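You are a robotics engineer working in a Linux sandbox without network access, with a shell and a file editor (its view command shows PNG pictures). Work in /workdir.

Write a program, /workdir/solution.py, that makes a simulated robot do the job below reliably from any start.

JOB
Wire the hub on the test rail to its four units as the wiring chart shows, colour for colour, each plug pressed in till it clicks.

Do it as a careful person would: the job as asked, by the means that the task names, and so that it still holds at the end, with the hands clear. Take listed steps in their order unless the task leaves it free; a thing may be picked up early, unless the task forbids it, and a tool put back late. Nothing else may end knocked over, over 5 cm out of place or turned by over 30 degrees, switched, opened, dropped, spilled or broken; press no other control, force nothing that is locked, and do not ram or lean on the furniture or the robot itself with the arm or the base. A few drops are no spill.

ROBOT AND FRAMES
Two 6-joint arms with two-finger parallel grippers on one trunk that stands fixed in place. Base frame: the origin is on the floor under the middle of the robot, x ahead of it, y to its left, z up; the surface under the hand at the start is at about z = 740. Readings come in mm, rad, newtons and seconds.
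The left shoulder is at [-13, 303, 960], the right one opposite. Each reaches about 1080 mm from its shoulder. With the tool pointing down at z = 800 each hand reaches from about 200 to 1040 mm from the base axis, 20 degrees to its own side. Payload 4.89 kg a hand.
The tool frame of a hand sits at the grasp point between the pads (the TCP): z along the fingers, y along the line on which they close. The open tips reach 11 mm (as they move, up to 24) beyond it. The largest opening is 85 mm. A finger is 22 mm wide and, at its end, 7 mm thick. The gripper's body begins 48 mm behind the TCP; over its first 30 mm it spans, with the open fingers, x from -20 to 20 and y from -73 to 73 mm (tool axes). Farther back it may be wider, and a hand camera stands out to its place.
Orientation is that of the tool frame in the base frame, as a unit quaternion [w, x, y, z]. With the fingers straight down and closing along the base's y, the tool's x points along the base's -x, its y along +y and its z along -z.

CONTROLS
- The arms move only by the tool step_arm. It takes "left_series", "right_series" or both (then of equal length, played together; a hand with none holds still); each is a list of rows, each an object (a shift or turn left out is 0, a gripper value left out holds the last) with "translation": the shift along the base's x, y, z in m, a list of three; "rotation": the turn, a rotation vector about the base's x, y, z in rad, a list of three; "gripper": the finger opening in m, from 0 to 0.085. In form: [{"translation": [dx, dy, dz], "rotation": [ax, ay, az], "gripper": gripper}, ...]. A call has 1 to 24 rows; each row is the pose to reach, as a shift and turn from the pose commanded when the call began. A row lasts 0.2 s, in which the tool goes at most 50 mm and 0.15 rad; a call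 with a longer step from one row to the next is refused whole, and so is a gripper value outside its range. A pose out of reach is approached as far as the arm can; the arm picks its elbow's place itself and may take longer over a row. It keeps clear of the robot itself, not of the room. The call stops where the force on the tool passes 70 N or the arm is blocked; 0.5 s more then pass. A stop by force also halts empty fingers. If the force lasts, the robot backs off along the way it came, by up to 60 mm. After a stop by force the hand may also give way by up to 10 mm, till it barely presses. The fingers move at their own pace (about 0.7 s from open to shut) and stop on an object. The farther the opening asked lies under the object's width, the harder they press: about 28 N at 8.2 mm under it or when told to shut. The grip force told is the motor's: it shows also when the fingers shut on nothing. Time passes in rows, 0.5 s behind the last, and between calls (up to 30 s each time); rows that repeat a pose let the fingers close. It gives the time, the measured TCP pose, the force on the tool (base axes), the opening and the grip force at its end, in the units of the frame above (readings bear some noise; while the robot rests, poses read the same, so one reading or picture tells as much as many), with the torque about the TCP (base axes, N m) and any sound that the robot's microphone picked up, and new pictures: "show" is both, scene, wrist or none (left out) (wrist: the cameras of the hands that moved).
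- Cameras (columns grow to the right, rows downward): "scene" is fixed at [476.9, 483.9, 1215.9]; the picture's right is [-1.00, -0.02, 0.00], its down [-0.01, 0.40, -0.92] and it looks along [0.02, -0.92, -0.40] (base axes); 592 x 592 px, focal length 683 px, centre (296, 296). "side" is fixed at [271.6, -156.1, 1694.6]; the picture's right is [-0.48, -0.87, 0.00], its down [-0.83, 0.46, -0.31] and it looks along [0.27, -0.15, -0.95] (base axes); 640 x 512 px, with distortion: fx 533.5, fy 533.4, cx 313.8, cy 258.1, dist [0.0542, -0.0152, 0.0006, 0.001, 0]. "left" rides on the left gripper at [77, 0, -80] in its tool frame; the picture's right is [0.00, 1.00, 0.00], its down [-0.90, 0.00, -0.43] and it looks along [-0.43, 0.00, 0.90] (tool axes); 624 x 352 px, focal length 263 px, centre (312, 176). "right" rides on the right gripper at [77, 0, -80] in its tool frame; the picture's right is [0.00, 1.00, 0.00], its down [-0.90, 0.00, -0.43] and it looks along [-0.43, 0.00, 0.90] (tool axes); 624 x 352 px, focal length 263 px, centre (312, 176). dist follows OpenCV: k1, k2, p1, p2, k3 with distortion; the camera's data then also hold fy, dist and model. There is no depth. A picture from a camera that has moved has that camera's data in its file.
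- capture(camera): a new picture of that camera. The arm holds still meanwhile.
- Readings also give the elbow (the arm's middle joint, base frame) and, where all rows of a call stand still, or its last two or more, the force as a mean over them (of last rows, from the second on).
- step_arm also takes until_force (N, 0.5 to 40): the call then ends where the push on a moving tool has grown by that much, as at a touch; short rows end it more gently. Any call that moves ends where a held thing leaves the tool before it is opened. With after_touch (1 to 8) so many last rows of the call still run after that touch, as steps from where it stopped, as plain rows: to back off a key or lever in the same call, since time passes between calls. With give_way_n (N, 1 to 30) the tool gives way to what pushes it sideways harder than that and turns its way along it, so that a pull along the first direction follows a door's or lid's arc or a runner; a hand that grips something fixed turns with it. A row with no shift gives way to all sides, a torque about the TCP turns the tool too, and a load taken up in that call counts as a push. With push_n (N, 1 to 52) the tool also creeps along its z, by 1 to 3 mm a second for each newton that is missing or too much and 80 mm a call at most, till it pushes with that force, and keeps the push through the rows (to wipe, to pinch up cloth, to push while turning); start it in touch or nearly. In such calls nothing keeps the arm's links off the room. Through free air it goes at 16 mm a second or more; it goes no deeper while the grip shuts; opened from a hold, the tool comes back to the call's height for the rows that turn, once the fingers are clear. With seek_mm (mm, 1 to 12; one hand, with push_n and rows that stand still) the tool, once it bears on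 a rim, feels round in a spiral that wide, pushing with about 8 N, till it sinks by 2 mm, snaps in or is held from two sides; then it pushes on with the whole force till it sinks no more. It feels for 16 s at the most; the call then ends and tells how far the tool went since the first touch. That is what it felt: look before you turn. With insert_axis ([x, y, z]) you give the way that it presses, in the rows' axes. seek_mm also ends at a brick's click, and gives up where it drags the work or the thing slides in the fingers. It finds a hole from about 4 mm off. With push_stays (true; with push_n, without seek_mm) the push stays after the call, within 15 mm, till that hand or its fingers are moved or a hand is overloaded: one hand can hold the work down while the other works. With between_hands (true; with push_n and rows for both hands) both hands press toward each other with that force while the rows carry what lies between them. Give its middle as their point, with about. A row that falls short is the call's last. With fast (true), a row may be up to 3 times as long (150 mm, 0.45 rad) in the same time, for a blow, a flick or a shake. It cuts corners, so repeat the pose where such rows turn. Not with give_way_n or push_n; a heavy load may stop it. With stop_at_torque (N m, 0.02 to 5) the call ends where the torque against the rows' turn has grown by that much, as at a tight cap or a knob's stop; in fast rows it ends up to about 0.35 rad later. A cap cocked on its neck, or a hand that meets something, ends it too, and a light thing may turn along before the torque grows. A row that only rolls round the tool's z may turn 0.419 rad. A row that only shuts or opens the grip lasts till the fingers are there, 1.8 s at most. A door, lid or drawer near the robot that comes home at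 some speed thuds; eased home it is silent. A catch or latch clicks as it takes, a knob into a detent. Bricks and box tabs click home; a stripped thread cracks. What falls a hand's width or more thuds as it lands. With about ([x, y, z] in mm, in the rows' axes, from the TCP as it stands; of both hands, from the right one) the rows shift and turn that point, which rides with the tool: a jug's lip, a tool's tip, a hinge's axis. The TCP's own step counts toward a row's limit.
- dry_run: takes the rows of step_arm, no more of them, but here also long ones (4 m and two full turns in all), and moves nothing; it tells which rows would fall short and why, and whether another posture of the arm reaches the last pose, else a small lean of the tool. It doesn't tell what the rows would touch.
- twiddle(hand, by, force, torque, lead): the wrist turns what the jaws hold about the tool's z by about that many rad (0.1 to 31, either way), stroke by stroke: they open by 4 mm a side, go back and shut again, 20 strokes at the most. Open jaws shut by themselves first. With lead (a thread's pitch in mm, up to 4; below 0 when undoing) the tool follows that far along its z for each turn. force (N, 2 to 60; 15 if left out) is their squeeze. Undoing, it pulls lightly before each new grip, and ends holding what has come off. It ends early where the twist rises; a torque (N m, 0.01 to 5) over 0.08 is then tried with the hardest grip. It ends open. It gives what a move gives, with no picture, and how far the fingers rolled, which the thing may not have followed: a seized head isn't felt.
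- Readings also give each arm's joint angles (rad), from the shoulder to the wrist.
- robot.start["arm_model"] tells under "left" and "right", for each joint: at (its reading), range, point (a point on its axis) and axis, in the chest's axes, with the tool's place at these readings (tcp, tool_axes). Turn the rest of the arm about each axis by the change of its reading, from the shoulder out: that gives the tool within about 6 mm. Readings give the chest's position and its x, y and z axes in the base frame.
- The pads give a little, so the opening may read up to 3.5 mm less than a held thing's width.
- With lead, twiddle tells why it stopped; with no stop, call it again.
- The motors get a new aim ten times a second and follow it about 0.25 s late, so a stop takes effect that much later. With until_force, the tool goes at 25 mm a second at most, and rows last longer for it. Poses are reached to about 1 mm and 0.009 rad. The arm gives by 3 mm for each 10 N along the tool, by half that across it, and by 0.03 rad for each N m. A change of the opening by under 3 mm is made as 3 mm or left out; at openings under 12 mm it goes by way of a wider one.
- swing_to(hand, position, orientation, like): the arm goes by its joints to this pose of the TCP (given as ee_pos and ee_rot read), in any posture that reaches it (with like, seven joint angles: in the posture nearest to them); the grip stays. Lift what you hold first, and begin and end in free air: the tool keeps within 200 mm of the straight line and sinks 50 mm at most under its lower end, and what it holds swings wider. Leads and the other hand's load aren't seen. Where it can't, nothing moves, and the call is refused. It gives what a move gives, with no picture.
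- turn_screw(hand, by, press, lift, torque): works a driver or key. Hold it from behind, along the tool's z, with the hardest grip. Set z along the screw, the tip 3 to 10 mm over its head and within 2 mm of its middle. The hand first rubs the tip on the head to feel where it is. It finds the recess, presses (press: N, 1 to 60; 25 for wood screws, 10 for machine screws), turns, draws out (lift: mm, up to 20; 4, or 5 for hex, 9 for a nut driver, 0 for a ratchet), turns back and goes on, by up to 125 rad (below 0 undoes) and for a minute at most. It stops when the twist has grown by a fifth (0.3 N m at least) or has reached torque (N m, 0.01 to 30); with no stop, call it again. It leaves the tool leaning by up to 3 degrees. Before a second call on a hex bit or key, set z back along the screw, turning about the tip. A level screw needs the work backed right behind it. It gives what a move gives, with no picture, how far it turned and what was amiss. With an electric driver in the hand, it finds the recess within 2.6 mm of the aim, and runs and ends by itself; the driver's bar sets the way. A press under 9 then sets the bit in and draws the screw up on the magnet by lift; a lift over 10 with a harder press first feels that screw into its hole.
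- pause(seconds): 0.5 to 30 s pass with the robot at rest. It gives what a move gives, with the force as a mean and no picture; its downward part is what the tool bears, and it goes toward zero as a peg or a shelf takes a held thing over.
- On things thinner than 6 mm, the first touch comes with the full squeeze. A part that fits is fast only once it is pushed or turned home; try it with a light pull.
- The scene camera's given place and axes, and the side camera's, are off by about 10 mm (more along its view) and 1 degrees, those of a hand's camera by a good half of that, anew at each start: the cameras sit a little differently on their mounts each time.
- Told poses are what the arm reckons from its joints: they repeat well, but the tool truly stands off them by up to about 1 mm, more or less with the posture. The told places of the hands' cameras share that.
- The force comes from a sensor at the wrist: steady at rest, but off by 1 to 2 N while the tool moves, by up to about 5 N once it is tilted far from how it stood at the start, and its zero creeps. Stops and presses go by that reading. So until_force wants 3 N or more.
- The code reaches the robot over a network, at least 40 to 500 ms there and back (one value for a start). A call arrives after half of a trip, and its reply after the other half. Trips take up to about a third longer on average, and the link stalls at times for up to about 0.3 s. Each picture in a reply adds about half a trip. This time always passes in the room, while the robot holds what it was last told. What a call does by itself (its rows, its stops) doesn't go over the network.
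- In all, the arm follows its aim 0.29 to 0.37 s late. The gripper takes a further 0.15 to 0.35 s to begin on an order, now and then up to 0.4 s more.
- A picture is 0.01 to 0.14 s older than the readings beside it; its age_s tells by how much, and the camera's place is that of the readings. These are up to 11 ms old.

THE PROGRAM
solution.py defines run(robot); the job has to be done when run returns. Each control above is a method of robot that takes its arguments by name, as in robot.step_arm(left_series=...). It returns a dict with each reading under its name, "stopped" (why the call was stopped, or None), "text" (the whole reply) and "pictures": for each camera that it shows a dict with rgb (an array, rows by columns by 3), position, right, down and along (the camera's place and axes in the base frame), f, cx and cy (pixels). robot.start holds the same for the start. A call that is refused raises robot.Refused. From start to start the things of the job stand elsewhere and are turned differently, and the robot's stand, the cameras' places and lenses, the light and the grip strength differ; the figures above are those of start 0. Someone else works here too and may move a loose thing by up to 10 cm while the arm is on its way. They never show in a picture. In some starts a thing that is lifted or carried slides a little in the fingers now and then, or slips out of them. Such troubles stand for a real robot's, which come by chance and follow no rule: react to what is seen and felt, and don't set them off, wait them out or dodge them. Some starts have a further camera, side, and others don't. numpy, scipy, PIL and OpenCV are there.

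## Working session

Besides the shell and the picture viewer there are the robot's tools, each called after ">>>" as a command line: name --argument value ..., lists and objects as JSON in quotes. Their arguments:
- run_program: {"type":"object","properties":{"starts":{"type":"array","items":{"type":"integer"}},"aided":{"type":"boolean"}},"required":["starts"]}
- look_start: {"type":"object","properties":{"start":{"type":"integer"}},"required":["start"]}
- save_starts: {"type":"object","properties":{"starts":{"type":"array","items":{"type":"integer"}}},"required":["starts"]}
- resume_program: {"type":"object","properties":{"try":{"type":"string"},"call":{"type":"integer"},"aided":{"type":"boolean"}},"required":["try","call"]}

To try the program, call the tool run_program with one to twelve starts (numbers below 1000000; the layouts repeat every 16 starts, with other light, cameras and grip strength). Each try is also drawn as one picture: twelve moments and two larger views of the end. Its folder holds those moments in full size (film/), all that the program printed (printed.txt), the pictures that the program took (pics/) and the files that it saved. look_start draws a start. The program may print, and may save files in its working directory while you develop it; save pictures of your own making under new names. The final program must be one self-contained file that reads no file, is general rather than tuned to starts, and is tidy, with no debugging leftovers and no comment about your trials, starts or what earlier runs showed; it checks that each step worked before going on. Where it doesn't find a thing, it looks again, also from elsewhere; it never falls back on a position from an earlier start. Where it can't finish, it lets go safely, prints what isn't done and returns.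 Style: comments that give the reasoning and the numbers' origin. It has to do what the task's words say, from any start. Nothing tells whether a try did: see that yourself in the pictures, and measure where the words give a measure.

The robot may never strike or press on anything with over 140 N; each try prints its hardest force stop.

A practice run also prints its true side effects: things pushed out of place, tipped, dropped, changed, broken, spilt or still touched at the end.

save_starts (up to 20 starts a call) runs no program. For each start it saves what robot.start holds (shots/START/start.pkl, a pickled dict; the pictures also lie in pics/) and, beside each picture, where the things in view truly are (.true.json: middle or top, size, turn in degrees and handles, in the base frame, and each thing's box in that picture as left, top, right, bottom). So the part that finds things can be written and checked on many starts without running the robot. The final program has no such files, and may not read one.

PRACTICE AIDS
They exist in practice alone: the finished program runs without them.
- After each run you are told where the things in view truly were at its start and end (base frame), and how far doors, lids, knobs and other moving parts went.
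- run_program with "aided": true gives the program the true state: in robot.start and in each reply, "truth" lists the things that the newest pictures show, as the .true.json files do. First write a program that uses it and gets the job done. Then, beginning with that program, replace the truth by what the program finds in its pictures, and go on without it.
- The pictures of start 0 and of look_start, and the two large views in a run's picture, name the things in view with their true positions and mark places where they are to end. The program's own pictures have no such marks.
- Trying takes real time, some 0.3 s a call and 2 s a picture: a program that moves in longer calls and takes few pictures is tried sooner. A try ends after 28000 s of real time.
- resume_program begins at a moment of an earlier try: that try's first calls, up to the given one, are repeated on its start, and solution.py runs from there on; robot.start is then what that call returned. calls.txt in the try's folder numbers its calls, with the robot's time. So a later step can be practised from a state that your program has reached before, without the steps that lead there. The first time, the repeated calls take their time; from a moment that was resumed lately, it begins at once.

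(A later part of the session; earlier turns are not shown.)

>>> run_program --starts '[48,49,50,51,52,53,55]' --aided true

```text
start 48: the program ran to its end; ended at 1195 s after 496 calls; force stops 0; side effects: none; picture: runs/028_start48/film.png
truly, at the start (base frame, mm): red signal lead middle [569.0, -298.0, 743.0]; red lead plug middle [663.0, -274.0, 745.0], turned -90.0 degrees; red lead plug middle [663.0, -322.0, 745.0], turned -90.0 degrees; yellow signal lead middle [551.0, -53.0, 743.0]; yellow lead plug middle [646.0, -34.0, 745.0], turned -93.0 degrees; yellow lead plug middle [644.0, -82.0, 745.0], turned -93.0 degrees; green signal lead middle [533.0, -487.0, 743.0]; green lead plug middle [616.0, -438.0, 745.0], turned -73.0 degrees; green lead plug middle [629.0, -484.0, 745.0], turned -73.0 degrees; blue signal lead middle [564.0, -174.0, 743.0]; blue lead plug middle [661.0, -174.0, 745.0], turned -105.0 degrees; blue lead plug middle [648.0, -221.0, 745.0], turned -105.0 degrees; tail servo middle [587.0, 78.0, 762.0], turned 0.0 degrees; tail servo middle [587.0, 130.0, 762.0], turned 0.0 degrees; servo arm middle [487.0, 181.0, 759.0], turned -90.0 degrees; thumb nut middle [487.0, 235.0, 764.0], turned -90.0 degrees
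truly, at the end (base frame, mm): red signal lead middle [599.0, -158.0, 776.0]; red lead plug middle [679.0, -65.0, 794.0], turned -89.0 degrees; red lead plug middle [679.0, -252.0, 794.0], turned -91.0 degrees; yellow signal lead middle [605.0, -217.0, 784.0]; yellow lead plug middle [679.0, -287.0, 794.0], turned -91.0 degrees; yellow lead plug middle [679.0, -145.0, 794.0], turned -89.0 degrees; green signal lead middle [595.0, -308.0, 785.0]; green lead plug middle [679.0, -220.0, 794.0], turned -87.0 degrees; green lead plug middle [679.0, -395.0, 794.0], turned -92.0 degrees; blue signal lead middle [593.0, -398.0, 778.0]; blue lead plug middle [679.0, -321.0, 794.0], turned -89.0 degrees; blue lead plug middle [679.0, -475.0, 794.0], turned -90.0 degrees; servo arm middle [487.0, 289.0, 759.0], turned -90.0 degrees; thumb nut middle [487.0, 235.0, 764.0], turned -90.0 degrees; clamp bar middle [487.0, 385.0, 746.0], turned -90.0 degrees; wiring chart middle [845.0, -331.0, 873.0], turned -91.0 degrees

start 49: the program ran to its end; ended at 1246 s after 508 calls; force stops 0; side effects: none; picture: runs/028_start49/film.png
truly, at the start (base frame, mm): red signal lead middle [532.0, -321.0, 743.0]; red lead plug middle [628.0, -312.0, 745.0], turned -99.0 degrees; red lead plug middle [621.0, -360.0, 745.0], turned -99.0 degrees; yellow signal lead middle [446.0, -145.0, 744.0]; yellow lead plug middle [535.0, -106.0, 745.0], turned -79.0 degrees; yellow lead plug middle [540.0, -151.0, 745.0], turned -79.0 degrees; green signal lead middle [570.0, -392.0, 743.0]; green lead plug middle [668.0, -409.0, 745.0], turned -125.0 degrees; green lead plug middle [641.0, -448.0, 745.0], turned -125.0 degrees; blue signal lead middle [523.0, -156.0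, 743.0]; blue lead plug middle [620.0, -142.0, 745.0], turned -97.0 degrees; blue lead plug middle [612.0, -190.0, 745.0], turned -96.0 degrees; tail servo middle [587.0, 78.0, 762.0], turned 0.0 degrees; tail servo middle [587.0, 130.0, 762.0], turned 0.0 degrees; servo arm middle [487.0, 181.0, 759.0], turned -90.0 degrees; thumb nut middle [487.0, 235.0, 764.0], turned -90.0 degrees
truly, at the end (base frame, mm): red signal lead middle [613.0, -159.0, 781.0]; red lead plug middle [679.0, -253.0, 794.0], turned -91.0 degrees; red lead plug middle [678.0, -66.0, 794.0], turned -86.0 degrees; yellow signal lead middle [592.0, -217.0, 779.0]; yellow lead plug middle [679.0, -145.0, 794.0], turned -90.0 degrees; yellow lead plug middle [679.0, -287.0, 794.0], turned -90.0 degrees; green signal lead middle [598.0, -313.0, 777.0]; green lead plug middle [679.0, -219.0, 794.0], turned -88.0 degrees; green lead plug middle [679.0, -395.0, 794.0], turned -91.0 degrees; blue signal lead middle [593.0, -393.0, 774.0]; blue lead plug middle [679.0, -321.0, 793.0], turned -89.0 degrees; blue lead plug middle [679.0, -474.0, 794.0], turned -93.0 degrees; wiring chart middle [855.0, -181.0, 873.0], turned -92.0 degrees; servo arm middle [487.0, 289.0, 759.0], turned -90.0 degrees; thumb nut middle [487.0, 235.0, 764.0], turned -90.0 degrees; clamp bar middle [487.0, 385.0, 746.0], turned -90.0 degrees

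start 50: the program ran to its end; ended at 1189 s after 515 calls; force stops 0; side effects: none; picture: runs/028_start50/film.png
truly, at the start (base frame, mm): red signal lead middle [534.0, -329.0, 743.0]; red lead plug middle [631.0, -334.0, 745.0], turned -107.0 degrees; red lead plug middle [617.0, -380.0, 745.0], turned -107.0 degrees; yellow signal lead middle [468.0, -126.0, 743.0]; yellow lead plug middle [551.0, -76.0, 745.0], turned -73.0 degrees; yellow lead plug middle [565.0, -121.0, 745.0], turned -73.0 degrees; green signal lead middle [565.0, -418.0, 743.0]; green lead plug middle [660.0, -432.0, 745.0], turned -113.0 degrees; green lead plug middle [641.0, -476.0, 745.0], turned -113.0 degrees; blue signal lead middle [572.0, -210.0, 743.0]; blue lead plug middle [667.0, -193.0, 745.0], turned -94.0 degrees; blue lead plug middle [664.0, -240.0, 745.0], turned -94.0 degrees; tail servo middle [587.0, 78.0, 762.0], turned 0.0 degrees; tail servo middle [587.0, 130.0, 762.0], turned 0.0 degrees; servo arm middle [487.0, 181.0, 759.0], turned -90.0 degrees; thumb nut middle [487.0, 235.0, 764.0], turned -90.0 degrees
truly, at the end (base frame, mm): red signal lead middle [597.0, -158.0, 782.0]; red lead plug middle [679.0, -65.0, 794.0], turned -90.0 degrees; red lead plug middle [679.0, -252.0, 794.0], turned -92.0 degrees; yellow signal lead middle [606.0, -218.0, 781.0]; yellow lead plug middle [679.0, -287.0, 794.0], turned -91.0 degrees; yellow lead plug middle [679.0, -145.0, 794.0], turned -89.0 degrees; green signal lead middle [596.0, -307.0, 776.0]; green lead plug middle [679.0, -220.0, 794.0], turned -86.0 degrees; green lead plug middle [679.0, -394.0, 794.0], turned -94.0 degrees; blue signal lead middle [593.0, -395.0,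 779.0]; blue lead plug middle [679.0, -321.0, 794.0], turned -89.0 degrees; blue lead plug middle [679.0, -475.0, 794.0], turned -92.0 degrees; wiring chart middle [851.0, -282.0, 873.0], turned -93.0 degrees; servo arm middle [487.0, 289.0, 759.0], turned -90.0 degrees; thumb nut middle [487.0, 235.0, 764.0], turned -90.0 degrees; clamp bar middle [487.0, 385.0, 746.0], turned -90.0 degrees

start 51: the program ran to its end; ended at 1492 s after 634 calls; force stops 0; side effects: none; picture: runs/028_start51/film.png
truly, at the start (base frame, mm): red signal lead middle [658.0, -272.0, 743.0]; red lead plug middle [753.0, -289.0, 745.0], turned -114.0 degrees; red lead plug middle [734.0, -333.0, 745.0], turned -114.0 degrees; yellow signal lead middle [537.0, -102.0, 743.0]; yellow lead plug middle [633.0, -108.0, 745.0], turned -108.0 degrees; yellow lead plug middle [619.0, -153.0, 745.0], turned -108.0 degrees; green signal lead middle [621.0, -431.0, 743.0]; green lead plug middle [716.0, -417.0, 745.0], turned -96.0 degrees; green lead plug middle [711.0, -465.0, 745.0], turned -96.0 degrees; blue signal lead middle [672.0, -175.0, 743.0]; blue lead plug middle [752.0, -117.0, 745.0], turned -74.0 degrees; blue lead plug middle [765.0, -163.0, 745.0], turned -74.0 degrees; tail servo middle [687.0, 78.0, 762.0], turned 0.0 degrees; servo arm middle [587.0, 181.0, 759.0], turned -90.0 degrees; tail servo middle [687.0, 130.0, 762.0], turned 0.0 degrees; thumb nut middle [587.0, 235.0, 764.0], turned -90.0 degrees
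truly, at the end (base frame, mm): red signal lead middle [701.0, -158.0, 770.0]; red lead plug middle [779.0, -65.0, 794.0], turned -89.0 degrees; red lead plug middle [779.0, -252.0, 794.0], turned -94.0 degrees; yellow signal lead middle [701.0, -215.0, 785.0]; yellow lead plug middle [779.0, -287.0, 794.0], turned -91.0 degrees; yellow lead plug middle [778.0, -145.0, 794.0], turned -88.0 degrees; green signal lead middle [698.0, -304.0, 772.0]; green lead plug middle [779.0, -219.0, 794.0], turned -89.0 degrees; green lead plug middle [778.0, -394.0, 794.0], turned -96.0 degrees; blue signal lead middle [692.0, -400.0, 779.0]; blue lead plug middle [779.0, -321.0, 794.0], turned -88.0 degrees; blue lead plug middle [778.0, -474.0, 794.0], turned -96.0 degrees; wiring chart middle [961.0, -145.0, 873.0], turned -90.0 degrees; servo arm middle [587.0, 289.0, 759.0], turned -90.0 degrees; thumb nut middle [587.0, 235.0, 764.0], turned -90.0 degrees; clamp bar middle [587.0, 385.0, 746.0], turned -90.0 degrees

start 52: the program ran to its end; ended at 1120 s after 480 calls; force stops 0; side effects: none; picture: runs/028_start52/film.png
truly, at the start (base frame, mm): red signal lead middle [541.0, -344.0, 744.0]; red lead plug middle [607.0, -273.0, 745.0], turned -57.0 degrees; red lead plug middle [633.0, -314.0, 745.0], turned -57.0 degrees; yellow signal lead middle [525.0, -117.0, 743.0]; yellow lead plug middle [620.0, -99.0, 745.0], turned -94.0 degrees; yellow lead plug middle [617.0, -147.0, 745.0], turned -94.0 degrees; green signal lead middle [477.0, -363.0, 743.0]; green lead plug middle [567.0, -396.0, 745.0], turned -124.0 degrees; green lead plug middle [539.0, -437.0, 745.0], turned -126.0 degrees; blue signal lead middle [578.0, -215.0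, 743.0]; blue lead plug middle [668.0, -179.0, 745.0], turned -83.0 degrees; blue lead plug middle [674.0, -227.0, 745.0], turned -83.0 degrees; tail servo middle [587.0, 78.0, 762.0], turned 0.0 degrees; tail servo middle [587.0, 130.0, 762.0], turned 0.0 degrees; wiring chart middle [834.0, -210.0, 873.0], turned -89.0 degrees; servo arm middle [487.0, 181.0, 759.0], turned -90.0 degrees
truly, at the end (base frame, mm): red signal lead middle [599.0, -158.0, 776.0]; red lead plug middle [679.0, -65.0, 794.0], turned -89.0 degrees; red lead plug middle [679.0, -253.0, 794.0], turned -90.0 degrees; yellow signal lead middle [605.0, -217.0, 784.0]; yellow lead plug middle [679.0, -286.0, 794.0], turned -94.0 degrees; yellow lead plug middle [679.0, -145.0, 794.0], turned -89.0 degrees; green signal lead middle [599.0, -307.0, 772.0]; green lead plug middle [679.0, -219.0, 794.0], turned -89.0 degrees; green lead plug middle [679.0, -395.0, 794.0], turned -91.0 degrees; blue signal lead middle [593.0, -397.0, 778.0]; blue lead plug middle [679.0, -321.0, 794.0], turned -90.0 degrees; blue lead plug middle [679.0, -475.0, 794.0], turned -91.0 degrees; wiring chart middle [834.0, -210.0, 873.0], turned -89.0 degrees; servo arm middle [487.0, 289.0, 759.0], turned -90.0 degrees; thumb nut middle [487.0, 235.0, 764.0], turned -90.0 degrees; clamp bar middle [487.0, 385.0, 746.0], turned -90.0 degrees

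start 53: the program ran to its end; ended at 1624 s after 683 calls; force stops 0; side effects: none; picture: runs/028_start53/film.png
truly, at the start (base frame, mm): red signal lead middle [554.0, -285.0, 743.0]; red lead plug middle [649.0, -272.0, 745.0], turned -99.0 degrees; red lead plug middle [645.0, -320.0, 745.0], turned -97.0 degrees; yellow signal lead middle [462.0, -86.0, 743.0]; yellow lead plug middle [557.0, -97.0, 745.0], turned -111.0 degrees; yellow lead plug middle [540.0, -142.0, 745.0], turned -111.0 degrees; green signal lead middle [485.0, -421.0, 743.0]; green lead plug middle [580.0, -408.0, 745.0], turned -96.0 degrees; green lead plug middle [575.0, -456.0, 745.0], turned -96.0 degrees; blue signal lead middle [498.0, -233.0, 744.0]; blue lead plug middle [586.0, -189.0, 745.0], turned -77.0 degrees; blue lead plug middle [593.0, -237.0, 745.0], turned -77.0 degrees; tail servo middle [587.0, 78.0, 762.0], turned 0.0 degrees; tail servo middle [587.0, 130.0, 762.0], turned 0.0 degrees; servo arm middle [487.0, 181.0, 759.0], turned -90.0 degrees; wiring chart middle [857.0, -241.0, 873.0], turned -88.0 degrees
truly, at the end (base frame, mm): red signal lead middle [598.0, -159.0, 777.0]; red lead plug middle [679.0, -252.0, 794.0], turned 89.0 degrees; red lead plug middle [679.0, -65.0, 794.0], turned 92.0 degrees; yellow signal lead middle [605.0, -215.0, 785.0]; yellow lead plug middle [679.0, -286.0, 794.0], turned -93.0 degrees; yellow lead plug middle [679.0, -145.0, 794.0], turned -89.0 degrees; green signal lead middle [599.0, -305.0, 770.0]; green lead plug middle [679.0, -219.0, 793.0], turned -88.0 degrees; green lead plug middle [679.0, -394.0, 794.0], turned -93.0 degrees; blue signal lead middle [595.0, -400.0, 774.0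]; blue lead plug middle [679.0, -321.0, 794.0], turned -90.0 degrees; blue lead plug middle [679.0, -474.0, 794.0], turned -91.0 degrees; wiring chart middle [857.0, -241.0, 873.0], turned -88.0 degrees; servo arm middle [487.0, 289.0, 759.0], turned -90.0 degrees; thumb nut middle [487.0, 235.0, 764.0], turned -90.0 degrees; clamp bar middle [487.0, 385.0, 746.0], turned -90.0 degrees

start 55: the program ran to its end; ended at 1330 s after 544 calls; force stops 0; side effects: none; picture: runs/028_start55/film.png
truly, at the start (base frame, mm): red signal lead middle [603.0, -312.0, 743.0]; red lead plug middle [699.0, -308.0, 745.0], turned -102.0 degrees; red lead plug middle [689.0, -355.0, 745.0], turned -102.0 degrees; yellow signal lead middle [618.0, -115.0, 743.0]; yellow lead plug middle [697.0, -59.0, 745.0], turned -69.0 degrees; yellow lead plug middle [714.0, -104.0, 745.0], turned -69.0 degrees; green signal lead middle [466.0, -394.0, 743.0]; green lead plug middle [561.0, -380.0, 745.0], turned -96.0 degrees; green lead plug middle [556.0, -428.0, 745.0], turned -96.0 degrees; blue signal lead middle [563.0, -208.0, 743.0]; blue lead plug middle [659.0, -190.0, 745.0], turned -94.0 degrees; blue lead plug middle [655.0, -238.0, 745.0], turned -94.0 degrees; tail servo middle [637.0, 78.0, 762.0], turned 0.0 degrees; tail servo middle [637.0, 130.0, 762.0], turned 0.0 degrees; servo arm middle [537.0, 181.0, 759.0], turned -90.0 degrees; thumb nut middle [537.0, 235.0, 764.0], turned -90.0 degrees
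truly, at the end (base frame, mm): red signal lead middle [658.0, -156.0, 785.0]; red lead plug middle [728.0, -252.0, 794.0], turned -95.0 degrees; red lead plug middle [729.0, -65.0, 794.0], turned -89.0 degrees; yellow signal lead middle [660.0, -225.0, 791.0]; yellow lead plug middle [728.0, -146.0, 794.0], turned 94.0 degrees; yellow lead plug middle [729.0, -287.0, 794.0], turned 90.0 degrees; green signal lead middle [648.0, -306.0, 773.0]; green lead plug middle [729.0, -219.0, 794.0], turned -89.0 degrees; green lead plug middle [729.0, -394.0, 794.0], turned -93.0 degrees; blue signal lead middle [657.0, -398.0, 786.0]; blue lead plug middle [729.0, -474.0, 794.0], turned -90.0 degrees; blue lead plug middle [729.0, -321.0, 794.0], turned -90.0 degrees; servo arm middle [537.0, 289.0, 759.0], turned -90.0 degrees; thumb nut middle [537.0, 235.0, 764.0], turned -90.0 degrees; clamp bar middle [537.0, 385.0, 746.0], turned -90.0 degrees; peg strip middle [537.0, 235.0, 749.0], turned -90.0 degrees
```

```bash
cd /workdir && python sm.py 028 | tail -20; ls; wc -l src/*.py; cp final.py keep/final_028.py
```

```text
028_start48 d d d d SHUFFLED d d d d r>REC! r>H2! free:b b>TEL! b>H4! y>AIR! y>H3! free:g g>H1! g>COM! 701.
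028_start49 d d d d SHUFFLED d d d d r>H2! r>REC! g>H1! g>COM! free:b b>TEL! b>H4! d y>AIR! y>H3! 728.
028_start50 d d d d SHUFFLED d d d d g>H1! g>COM! y>AIR! y>H3! b>TEL! free:b b>H4x! free:r free:r r>REC! r>H2! 636.
028_start51 d d d d SHUFFLED d d d g>H1! g>COM! y>H3! y>AIR! free:r r>H2! free:r POP LOST free:y~ y>AIR(3.7)[pick] free:y~ y>AIR(5.1)[pick] free:y~ lay_anew POP r>REC! y>AIR! y>H3! free:b free:b b>TEL! b>H4! 859.
028_start52 d d d d SHUFFLED d d[cannot] g>COM! d g>H1! d r>RECx! r>H2! free:b b>TEL! b>H4! y>AIR! y>H3! 657.
028_start53 d d d d SHUFFLED d d[cannot] d d g>H1! g>COM! free:y free:b free:y free:b[cannot][cannot][cannot][cannot][cannot][cannot]~ b>H4! free:b free:b~ lay_anew POP lay_anew~ free:r r>H2! r>REC! b>TEL! b>H4[cannot]~ free:b b>H4!20 lay_anew~ free:y y>AIR! free:y y>H3! 923.
028_start55 d d d d SHUFFLED d d d d g>COM! g>H1! r>H2! r>REC! y>AIR[line] d y>AIR! y>H3! free:b free:b b>H4(4.2)! b>TEL! 755.
build.sh
common.py
dev.py
e0.npy
ed.py
ev.py
final.py
fl.sh
keep
lg.sh
lib0.py
map.py
off.py
pics
runs
shots
sm.py
solution.py
src
st.py
start0
t1.py
t10.py
t11.py
t12.py
t13.py
t14.py
t15.py
t16.py
t17.py
t18.py
t19.py
t2.py
t20.py
t21.py
t22.py
t23.py
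t24.py
t25.py
t3.py
t30.py
t31.py
t32.py
t33.py
t4.py
t5.py
t6.py
t7.py
t8.py
t9.py
top.py
v
x3.py
x4.py
x5.py
x6.py
   84 src/a_base.py
   85 src/b_hand.py
   46 src/c_view.py
   31 src/collect.py
  104 src/d_rail.py
  169 src/e_leads.py
  105 src/f_fit.py
   31 src/g_chart.py
  111 src/h_scene.py
  279 src/i_plan.py
  412 src/j_job.py
    8 src/x0.py
   35 src/x1.py
   34 src/x2.py
 1534 total
```

```bash
cd /workdir && cat build.sh; cat src/a_*.py src/b_*.py | head -400
```

```text
#!/bin/bash
cd /workdir; cat src/[a-p]_*.py > final.py; if [ "$1" = final ]; then cp final.py solution.py; else cat final.py dev.py $1 > solution.py; fi; python -m pyflakes final.py 2>/dev/null; python -c "import ast;ast.parse(open('solution.py').read())"
import itertools
from collections import Counter, namedtuple
from functools import cached_property

import cv2
import numpy as np
from scipy import ndimage
from scipy.optimize import isotonic_regression, least_squares
from scipy.sparse.csgraph import dijkstra
from scipy.spatial import cKDTree, distance_matrix
from scipy.spatial.transform import Rotation

# ---------------------------------------------------------------------------------------------
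# The things of the job. Lengths are in mm, measured in calibrated hand-camera pictures.
# ---------------------------------------------------------------------------------------------

# Where each socket sits along the rail, from the hub's middle, positive to the robot's left.
SOCKETS = {"RECEIVER": 205.0, "AIRSPEED": 125.0, "HUB 1": 51.0, "HUB 2": 17.0,
           "HUB 3": -17.0, "HUB 4": -51.0, "COMPASS": -125.0, "TELEMETRY": -205.0}
COLOURS = ("red", "yellow", "green", "blue")
LEAD_LENGTH = 350.0         # from one plug's middle to the other's
SOCKET_HEIGHT = 54.2        # a socket's middle above the bench
BENCH_GUESS = 740.0         # given with the task; the calibration measures it anew

# A wall runs along the bench's right edge, 330 mm from the hub's middle. The right forearm ends
# 175 mm to the right of the wrist's middle, which lies 242 mm behind the TCP (the arm's model).
WALL = -330.0
WRIST_LIMIT = WALL + 175.0
WRIST = np.array([0.0, 0.0, -242.0])

UP = np.array([0.0, 0.0, 1.0])
TOOL_DOWN = np.diag([-1.0, 1.0, -1.0])      # fingers down, closing along y, camera behind


def turn(yaw=0.0, pitch=0.0, roll=0.0):
    """Rotation from degrees: about z, then nose (x) up, then about the nose."""
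    return Rotation.from_euler("ZYX", [yaw, -pitch, roll], degrees=True).as_matrix()


def angles(rot):
    """The (yaw, pitch, roll) that turn() would take."""
    return Rotation.from_matrix(rot).as_euler("ZYX", degrees=True) * [1, -1, 1]


def heading_of(direction):
    return np.degrees(np.arctan2(direction[1], direction[0]))


def spin(vector):
    return Rotation.from_rotvec(vector).as_matrix()


class Pose:
    """A place and axes (the columns of rot)."""

    def __init__(self, pos, rot):
        self.pos, self.rot = np.array(pos, float), np.array(rot, float)

    def __matmul__(self, other):
        return Pose(self.to_world(other.pos), self.rot @ other.rot)

    def inverse(self):
        return Pose(-self.pos @ self.rot, self.rot.T)

    def to_world(self, points):
        return np.asarray(points) @ self.rot.T + self.pos

    def to_local(self, points):
        return (np.asarray(points) - self.pos) @ self.rot

    def shifted(self, by):
        return Pose(self.pos + by, self.rot)

    def nudged(self, step):
        """Moved by step[:3] and turned by step[3:], both in its own axes."""
        return self @ Pose(step[:3], spin(step[3:]))

    def towards(self, other, share):
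        return Pose(self.pos + share * (other.pos - self.pos), spin(share * swing_between(self, other)) @ self.rot)


def swing_between(first, second):
    """The rotation vector that turns one pose into the other."""
    return Rotation.from_matrix(second.rot @ first.rot.T).as_rotvec()


# ---------------------------------------------------------------------------------------------
# Moving a hand
# ---------------------------------------------------------------------------------------------

def in_steps(poses, step, swing):
    """The way from the first pose through the others, cut into steps of so many mm and rad."""
    path = []
    for start, end in zip(poses[:-1], poses[1:]):
        lengths = np.linalg.norm(end.pos - start.pos) / step, np.linalg.norm(swing_between(start, end)) / swing
        count = int(np.ceil(max(1, *lengths)))
        path += [start.towards(end, k / count) for k in range(1, count + 1)]
    return path


class Hand:
    """One arm, driven to absolute poses in a frame of our choice. step_arm counts from the
    commanded pose, so that is kept here, apart from the measured one."""

    def __init__(self, robot, side):
        self.robot, self.side = robot, side
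        self.reply = robot.start
        self.frame = Pose(np.zeros(3), np.eye(3))
        self.aim = self.pose
        self.wrist_limit = -np.inf  # every row keeps the wrist's y above this
        self.mount = np.zeros(6)    # how the camera truly sits, against its told place

    @property
    def pose(self):
        w, x, y, z = self.reply[self.side + "_ee_rot"]
        rot = Rotation.from_quat([x, y, z, w]).as_matrix()
        return self.frame.inverse() @ Pose(self.reply[self.side + "_ee_pos"], rot)

    @property
    def width(self):
        return self.reply[self.side + "_grip_width"]

    @property
    def force(self):
        reading = self.reply.get(self.side + "_mean force") or self.reply[self.side + "_ft_force"]
        return np.array(reading) @ self.frame.rot

    @property
    def clicked(self):
        return any(word in str(self.reply.get("heard")) for word in ("snap", "click"))

    def work_in(self, frame):
        self.aim = frame.inverse() @ self.frame @ self.aim
        self.frame = frame

    def rows(self, poses):
        return [{"translation": (self.frame.rot @ (pose.pos - self.aim.pos) / 1000).tolist(),
                 "rotation": (self.frame.rot @ swing_between(self.aim, pose)).tolist()} for pose in poses]

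    def can_go(self, *targets):
        """Whether the arm gets through the targets without meeting a joint's end or the trunk."""
        return "fall short" not in self.robot.dry_run(**{self.side + "_series": self.rows(targets)})["text"]

    def move(self, *targets, step=40.0, grip=None, rest=1, show="none", **options):
        """Go straight through the targets, by `step` mm a row at most, and rest for some rows.
        Returns False if the arm stopped or fell short; it then counts from where it is."""
        path = in_steps([self.aim, *targets], step, 0.13)
        path = [p.shifted([0, max(0, self.wrist_limit - p.to_world(WRIST)[1]), 0]) for p in path]
        path = in_steps([self.aim, *path], 49, 0.145)       # a row's limits are 50 mm and 0.15 rad
        path += [path[-1] if path else self.aim] * rest
        while path:
            part, path = path[:24], path[24:]
            rows = self.rows(part)
            if grip is not None:
                rows[0]["gripper"] = grip / 1000
            self.reply = self.robot.step_arm(**{self.side + "_series": rows},
                                             show="none" if path else show, **options)
            if self.reply["stopped"] or "out of reach" in self.reply["text"]:
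                self.aim = self.pose
                return False
            self.aim = part[-1]
        return True

    def look(self, *targets, **options):
        """Go through the targets and take a picture, once the arm (0.37 s late) has settled."""
        self.move(*targets, rest=2, show="wrist", **options)
        if self.side not in self.reply["pictures"]:
            self.move(rest=2, show="wrist")
        return View(self.reply["pictures"][self.side], self.frame, self.mount, self.pose, self.width)
```

```bash
cd /workdir && cat src/c_*.py src/d_*.py src/e_*.py
```

```text
# ---------------------------------------------------------------------------------------------
# Pictures
# ---------------------------------------------------------------------------------------------

def sample(image, pixels):
    """Bilinear values at an array of (column, row); 0 outside the picture."""
    flat = np.asarray(pixels, np.float32).reshape(-1, 2)
    count = len(flat)
    grid = np.zeros((count // 1024 + 1) * 1024 * 2, np.float32)    # remap takes no longer rows
    grid[:2 * count] = flat.ravel()
    values = cv2.remap(image, grid.reshape(-1, 1024, 2), None, cv2.INTER_LINEAR)
    return values.reshape((-1,) + image.shape[2:])[:count].reshape(np.shape(pixels)[:-1] + image.shape[2:])


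class View:
    """One picture of a hand camera, with the camera's corrected pose."""

    def __init__(self, picture, frame, mount, tool, opening):
        self.rgb = np.asarray(picture["rgb"], np.float32)
        self.darkest = self.rgb.min(axis=2)
        u, _, vt = np.linalg.svd(np.array([picture["right"], picture["down"], picture["along"]], float).T)
        self.told = frame.inverse() @ Pose(picture["position"], u @ vt)
        self.camera = self.told.nudged(mount)
        self.focal = float(picture["f"])
        self.centre = np.array([picture["cx"], picture["cy"]]) - 0.5    # pixel middles count from 0
        self.tool, self.opening = tool, opening

    @property
    def pixels(self):
        rows, columns = self.darkest.shape
        return np.stack(np.meshgrid(np.arange(columns), np.arange(rows)), -1)

    def project(self, points, camera=None):
        local = (camera or self.camera).to_local(points)
        return local[..., :2] / np.maximum(local[..., 2:], 1.0) * self.focal + self.centre

    def rays(self, pixels):
        flat = (np.asarray(pixels, float) - self.centre) / self.focal
        return np.concatenate([flat, np.ones_like(flat[..., :1])], -1) @ self.camera.rot.T

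    def on_level(self, pixels, height):
        """Where the pixels' rays meet a level plane."""
        rays = self.rays(pixels)
        return self.camera.pos + rays * (height - self.camera.pos[2]) / np.minimum(rays[..., 2:], -1e-3)


# ---------------------------------------------------------------------------------------------
# The rail. Its frame lies on the bench under the hub's middle, in the plane of the sockets:
# x points into the sockets, y to the left along the rail, z up.
# ---------------------------------------------------------------------------------------------

def socket_point(name):
    return np.array([0.0, SOCKETS[name], SOCKET_HEIGHT])


def correlate(patch, pattern):
    """Normalised correlation; 4 grey levels are added to the spread so that grain scores low."""
    pattern = pattern - pattern.mean()
    ones = np.ones_like(pattern) / pattern.size
    mean, square, product = (cv2.matchTemplate(a, b, cv2.TM_CCORR) for a, b in
                             ((patch, ones), (patch ** 2, ones), (patch, pattern / pattern.size)))
    return product / (pattern.std() * np.sqrt(np.maximum(square - mean ** 2, 0) + 4.0 ** 2))


def socket_match(view, rail, middle, reach_y, reach_z, per_mm):
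    """How much each place of the front plane, within reach of `middle` (rail frame), looks like
    a socket: a light frame of 16 x 11 round a dark slot of 12 x 7. Rows run up, columns left."""
    def grid(half_y, half_z):
        ny, nz = round(half_y * per_mm), round(half_z * per_mm)
        return np.meshgrid(np.arange(-ny, ny + 1) / per_mm, np.arange(-nz, nz + 1) / per_mm)

    y, z = grid(8, 5)
    pattern = cv2.GaussianBlur(np.float32((abs(y) > 6.0) | (abs(z) > 3.5)), (0, 0), 0.5 * per_mm)
    y, z = grid(8 + reach_y, 5 + reach_z)
    pixels = view.project(rail.to_world(middle + np.stack([0 * y, y, z], -1)))
    # The darkest channel keeps the white frame and dims the units' colours.
    patch = sample(view.darkest, pixels)
    # The rail's black groove fits the frame's level bars too, so the upright bars must also fit.
    band = slice(3 * per_mm, -3 * per_mm)
    return correlate(patch, pattern) * np.clip(correlate(patch[band], pattern[band]) / 0.6, 0, 1)


def search_rail(view, guess, reach_x, reach_y, yaws, heights):
    """The rail pose near `guess` whose eight sockets fit one picture best, and the mean match."""
    xs = np.arange(-reach_x, reach_x + 1, 1.5)
    span = reach_y + 260
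    scores = np.float32([socket_match(view, guess, np.array([x, 0, SOCKET_HEIGHT]), span, 0, 2)[0] for x in xs])
    scores = ndimage.maximum_filter(np.clip(scores, 0, 1), (1, 3))
    eye = guess.to_local(view.camera.pos)
    best = (-1.0, guess)
    for yaw, height in itertools.product(yaws, heights):
        # Sockets at another height show on this plane as a row that is scaled about the camera.
        scale = (eye[2] - SOCKET_HEIGHT) / (eye[2] - SOCKET_HEIGHT - height)
        total = 0
        for along in SOCKETS.values():
            dx, dy, _ = scale * along * turn(yaw)[:, 1]
            total += cv2.warpAffine(scores, np.float32([[1, 0, -2 * dy], [0, 1, -dx / 1.5]]), scores.shape[::-1])
        row, column = np.unravel_index(np.argmax(total), total.shape)
        if total.max() / 8 > best[0]:
            middle = eye[:2] + (np.array([xs[row], column / 2 - span]) - eye[:2]) / scale
            best = (total.max() / 8, guess @ Pose([*middle, height], turn(yaw)))
    return best[1], best[0]


def spot_socket(view, rail, name, reach):
    """A socket's middle as this picture shows it (rail frame), or None if it isn't plain."""
    per_mm = 4
    match = socket_match(view, rail, socket_point(name), reach, reach, per_mm)
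    row, column = np.unravel_index(np.argmax(match), match.shape)
    if match.max() < 0.65 or not (0 < row < match.shape[0] - 1 and 0 < column < match.shape[1] - 1):
        return None

    def peak(a, b, c):
        return 0.5 * (a - c) / (a - 2 * b + c - 1e-9)

    dy = column + peak(*match[row, column - 1:column + 2])
    dz = row + peak(*match[row - 1:row + 2, column])
    return socket_point(name) + [0, dy / per_mm - reach, dz / per_mm - reach]


def fit_rail_and_mount(views, rails):
    """Adjust the rail's pose and the camera's mounting together to the sockets in all views.
    `rails` holds a rough rail pose for each view. Returns rail, mount, sightings, miss in px."""
    rail, unknowns = rails[-1], np.zeros(10)

    def moved(x):
        return rail @ Pose(x[6:9], turn(x[9]))

    for reach in (4, 2):
        seen = []
        for view, rough in zip(views, rails):
            spots = {name: spot_socket(view, rough, name, reach) for name in SOCKETS}
            seen += [(view, socket_point(name), view.project(rough.to_world(spot)))
                     for name, spot in spots.items() if spot is not None]

        def misses(x):
            cameras = {view: view.told.nudged(x[:6]) for view in views}
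            pose = moved(x)
            pixels = [view.project(pose.to_world(point), cameras[view]) - pixel for view, point, pixel in seen]
            # The mounting is stated to be off by about 6 mm and 0.01 rad; a sighting by 0.3 px.
            return np.concatenate(pixels + [0.3 * x[:3] / 6, 0.3 * x[3:6] / 0.01])

        fit = least_squares(misses, unknowns, loss="soft_l1", f_scale=0.4, x_scale=[1, 1, 1, .01, .01, .01, 1, 1, 1, 1])
        unknowns = fit.x
        for view in views:
            view.camera = view.told.nudged(unknowns[:6])
        rails = [moved(unknowns)] * len(views)
    return moved(unknowns), unknowns[:6], len(seen), float(np.median(abs(fit.fun)))


# ---------------------------------------------------------------------------------------------
# Finding cables and plugs. From here on all places are in the rail's frame.
# ---------------------------------------------------------------------------------------------

# The leads' colours as multiples of the bench's, which takes out the light and the colour cast.
PAINT = {"red": (1.12, 0.33, 0.31), "yellow": (1.30, 1.00, 0.33),
         "green": (0.34, 0.85, 0.46), "blue": (0.34, 0.56, 1.13)}
WHITE = (1.58, 1.47, 1.48)
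WORK_AREA = np.array([[-385.0, -325.0], [6.0, 312.0]])      # the free bench before the rail

# A plug, from its body's middle, x toward the nose: (from x, to x, half width, half height) of
# the cable's sleeve, the coloured boot, the white body and the white nose.
PLUG_PARTS = np.array([[-21.0, -14.0, 2.2, 2.2], [-14.0, -8.0, 5.1, 3.1],
                       [-8.0, 8.0, 7.4, 5.0], [8.0, 15.0, 5.1, 2.5]])
TIP = 24.0      # the nearly shut fingertips' reach beyond the TCP


def box_corners(low, high):
    return np.array(list(itertools.product(*zip(low, high))), float)


PLUG_CORNERS = np.concatenate([box_corners((a, -y, -z), (b, y, z)) for a, b, y, z in PLUG_PARTS])


def gripper_tiers(opening):
    """The gripper as tiers that widen upward: (height above the tips, half x, half y)."""
    half = opening / 2
    return [(0, 11, half + 7), (6, 11, half + 13), (18, 13.5, half + 13), (30, 13.5, half + 18),
            (39, 20, half + 32), (55, 20, half + 47), (88, 40, 62)]


def chroma(rgb):
    """A colour's departure from grey, whatever its brightness (damped in the dark)."""
    rgb = np.asarray(rgb, np.float32)
    mean = rgb.mean(axis=-1, keepdims=True)
    return (rgb - mean) / (mean + 0.08)


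def tint_maps(light):
    """For each lead, how much of its colour each pixel holds."""
    seen = chroma(cv2.GaussianBlur(light, (0, 0), 0.6))
    strength = np.linalg.norm(seen, axis=-1) + 1e-6
    maps = {}
    for colour, paint in PAINT.items():
        full = chroma(paint)
        hue_match = seen @ full / (strength * np.linalg.norm(full))
        # Red and yellow, the nearest pair, are 45 degrees of hue apart: cut off at about 20.
        maps[colour] = np.clip(strength / np.linalg.norm(full), 0, 1) * np.clip((hue_match - 0.9) / 0.06, 0, 1)
    return maps


class Look:
    """A view with maps of where it shows each lead's colour and a plug's white. A map has two
    layers: the share seen (0 to 1), and whether the pixel can tell anything at all."""

    def __init__(self, view):
        self.view, self.project, self.eye = view, view.project, view.camera.pos
        self.clear = np.ones_like(view.darkest)     # not hidden by the fingers
        tiers = gripper_tiers(view.opening)
        for side, ((low, x, y), (high, _, _)) in itertools.product((-1, 1), zip(tiers[:-1], tiers[1:])):
            finger = box_corners((-x, side * view.opening / 2, TIP - high), (x, side * y, TIP - low))
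            cv2.fillConvexPoly(self.clear, cv2.convexHull(np.int32(view.project(view.tool.to_world(finger)))), 0)
        # The units (from 38 mm up) and the chart behind them have the leads' colours too.
        self.before_rail = self.clear * (view.on_level(view.pixels, 38)[..., 0] < -1)
        on_bench = (self.before_rail > 0) & in_work_area(view.on_level(view.pixels, 0))
        if on_bench.sum() < 2000:
            on_bench[:len(on_bench) // 3] = True
        self.light = view.rgb / np.median(view.rgb[on_bench], axis=0).astype(np.float32)

    @cached_property
    def tints(self):
        return {colour: np.dstack([tint * self.before_rail, self.before_rail])
                for colour, tint in tint_maps(self.light).items()}

    @cached_property
    def white(self):
        """Brighter, in all channels, than the bench nearby (the arm casts wide shadows)."""
        darkest = self.light.min(axis=-1)
        nearby = cv2.medianBlur(np.uint8(np.clip(np.where(self.before_rail, darkest, 1) * 100, 0, 255)), 61)
        share = np.clip((darkest * 100 / np.maximum(nearby, 40) - 1.05) / 0.25, 0, 1)
        return np.float32(np.dstack([share * self.clear, self.clear]))


def in_work_area(points):
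    return np.all((points[..., :2] > WORK_AREA[0]) & (points[..., :2] < WORK_AREA[1]), -1)


def votes(looks, maps, points):
    """The sum of the maps at these points over the looks that show them, and how many do."""
    both = sum(sample(values, look.project(points)) for look, values in zip(looks, maps))
    return both[..., 0], both[..., 1]


def thinned(points, cell):
    return points[np.unique(np.round(points / cell), axis=0, return_index=True)[1]]


def find_cable(looks, colour):
    """Points of a lead: each pixel of its colour is set at the height where the looks agree."""
    heights = np.arange(2.0, 100.0, 1.5)
    maps = [cv2.GaussianBlur(look.tints[colour], (0, 0), 0.8) for look in looks]
    found = [np.zeros((0, 3))]
    for look, layers in zip(looks, maps):
        tint = layers[..., 0]
        crest = (tint > 0.45) & (tint > 0.9 * cv2.dilate(tint, np.ones((3, 3))))
        pixels = np.argwhere(crest)[:, ::-1]
        if len(pixels):
            points = np.stack([look.view.on_level(pixels, height) for height in heights], 1)
            total, count = votes(looks, maps, points)
            # Few looks agree by chance more easily than many, hence the 0.6.
            agreement = np.where(in_work_area(points) & (count > 2.5), total / (count + 0.6), 0) - 0.0005 * heights
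            best = points[np.arange(len(points)), agreement.argmax(axis=1)]
            found.append(best[agreement.max(axis=1) > 0.45])
    points = np.concatenate(found)
    if len(points):
        points = points[cKDTree(points).query_ball_point(points, 3.5, return_length=True) >= 6]
    return thinned(points, 2.0)


def way_along(cable, start):
    """A function that tells how far points are from `start`, going along the cable. Long jumps
    count manifold, so the way bridges hidden bits but doesn't cut across to the other strand."""
    points = np.vstack([start, thinned(cable, 4.0)])
    gaps = distance_matrix(points, points)
    way, tree = dijkstra(gaps * np.maximum(1, gaps / 16) ** 2, indices=0), cKDTree(points)
    return lambda places: way[tree.query(places)[1]]


def plug_likeness(looks, colour, positions, rots):
    """How much the looks show a plug of this colour at each of the poses, from 0 to 1."""
    def mean(maps, spots):
        total, count = votes(looks, maps, positions[:, None] + np.einsum("nij,kj->nki", rots, np.float32(spots)))
        return (total / (count + 0.2)).mean(axis=1)

    tints, whites = [look.tints[colour] for look in looks], [look.white for look in looks]
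    boot = mean(tints, [(-11.5, -3.2, 1), (-11.5, 3.2, 1), (-11.5, 0, 1), (-17, 0, 0), (-22, 0, 0)])
    body = mean(whites, [(x, y, 3.5) for x in (-3, 4) for y in (-3.5, 3.5)])
    nose = mean(whites, [(12, -2, 1.5), (12, 2, 1.5)])
    beside = mean(tints, [(-20, -7, 0), (-20, 7, 0), (0, 0, 3)])
    return np.sqrt(boot * body) * (0.7 + 0.3 * nose) * (1 - 0.5 * beside)


def find_plugs(looks, colour, cable):
    """Rough poses of likely plugs, as (likeness, pose): each cable point is tried as a boot."""
    boots = thinned(cable, 2.5)
    if len(boots):
        ring = np.array([turn(yaw)[:, 0] * 11 + 2 * UP for yaw in range(0, 360, 20)])
        total, count = votes(looks, [look.white for look in looks], boots[:, None] + ring)
        boots = boots[(total / (count + 0.2)).max(axis=1) > 0.25]
    if not len(boots):
        return []
    turns = np.array([turn(yaw, pitch) for yaw in range(0, 360, 10) for pitch in (-45, -20, 0, 20)])
    rots = np.tile(turns, (len(boots), 1, 1))
    positions = np.repeat(boots, len(turns), axis=0) + 11.5 * rots[:, :, 0]
    likeness = plug_likeness(looks, colour, positions, rots) * (positions[:, 2] > 2) - 0.1 * abs(rots[:, 2, 0])
    found = []
    while len(found) < 4 and likeness.max() > 0.3:
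        best = likeness.argmax()
        found.append((float(likeness[best]), Pose(positions[best], rots[best])))
        likeness[np.linalg.norm(positions - positions[best], axis=1) < 14] = 0
    return found


def boot_seen(look, colour, plug):
    """How much of the lead's colour one look shows where this plug's boot should be."""
    spots = plug.to_world([(-12, -3, 1), (-12, 3, 1), (-12, 0, 1), (-17, 0, 0)])
    return float(sample(tint_maps(look.light)[colour], look.project(spots)).mean())
```

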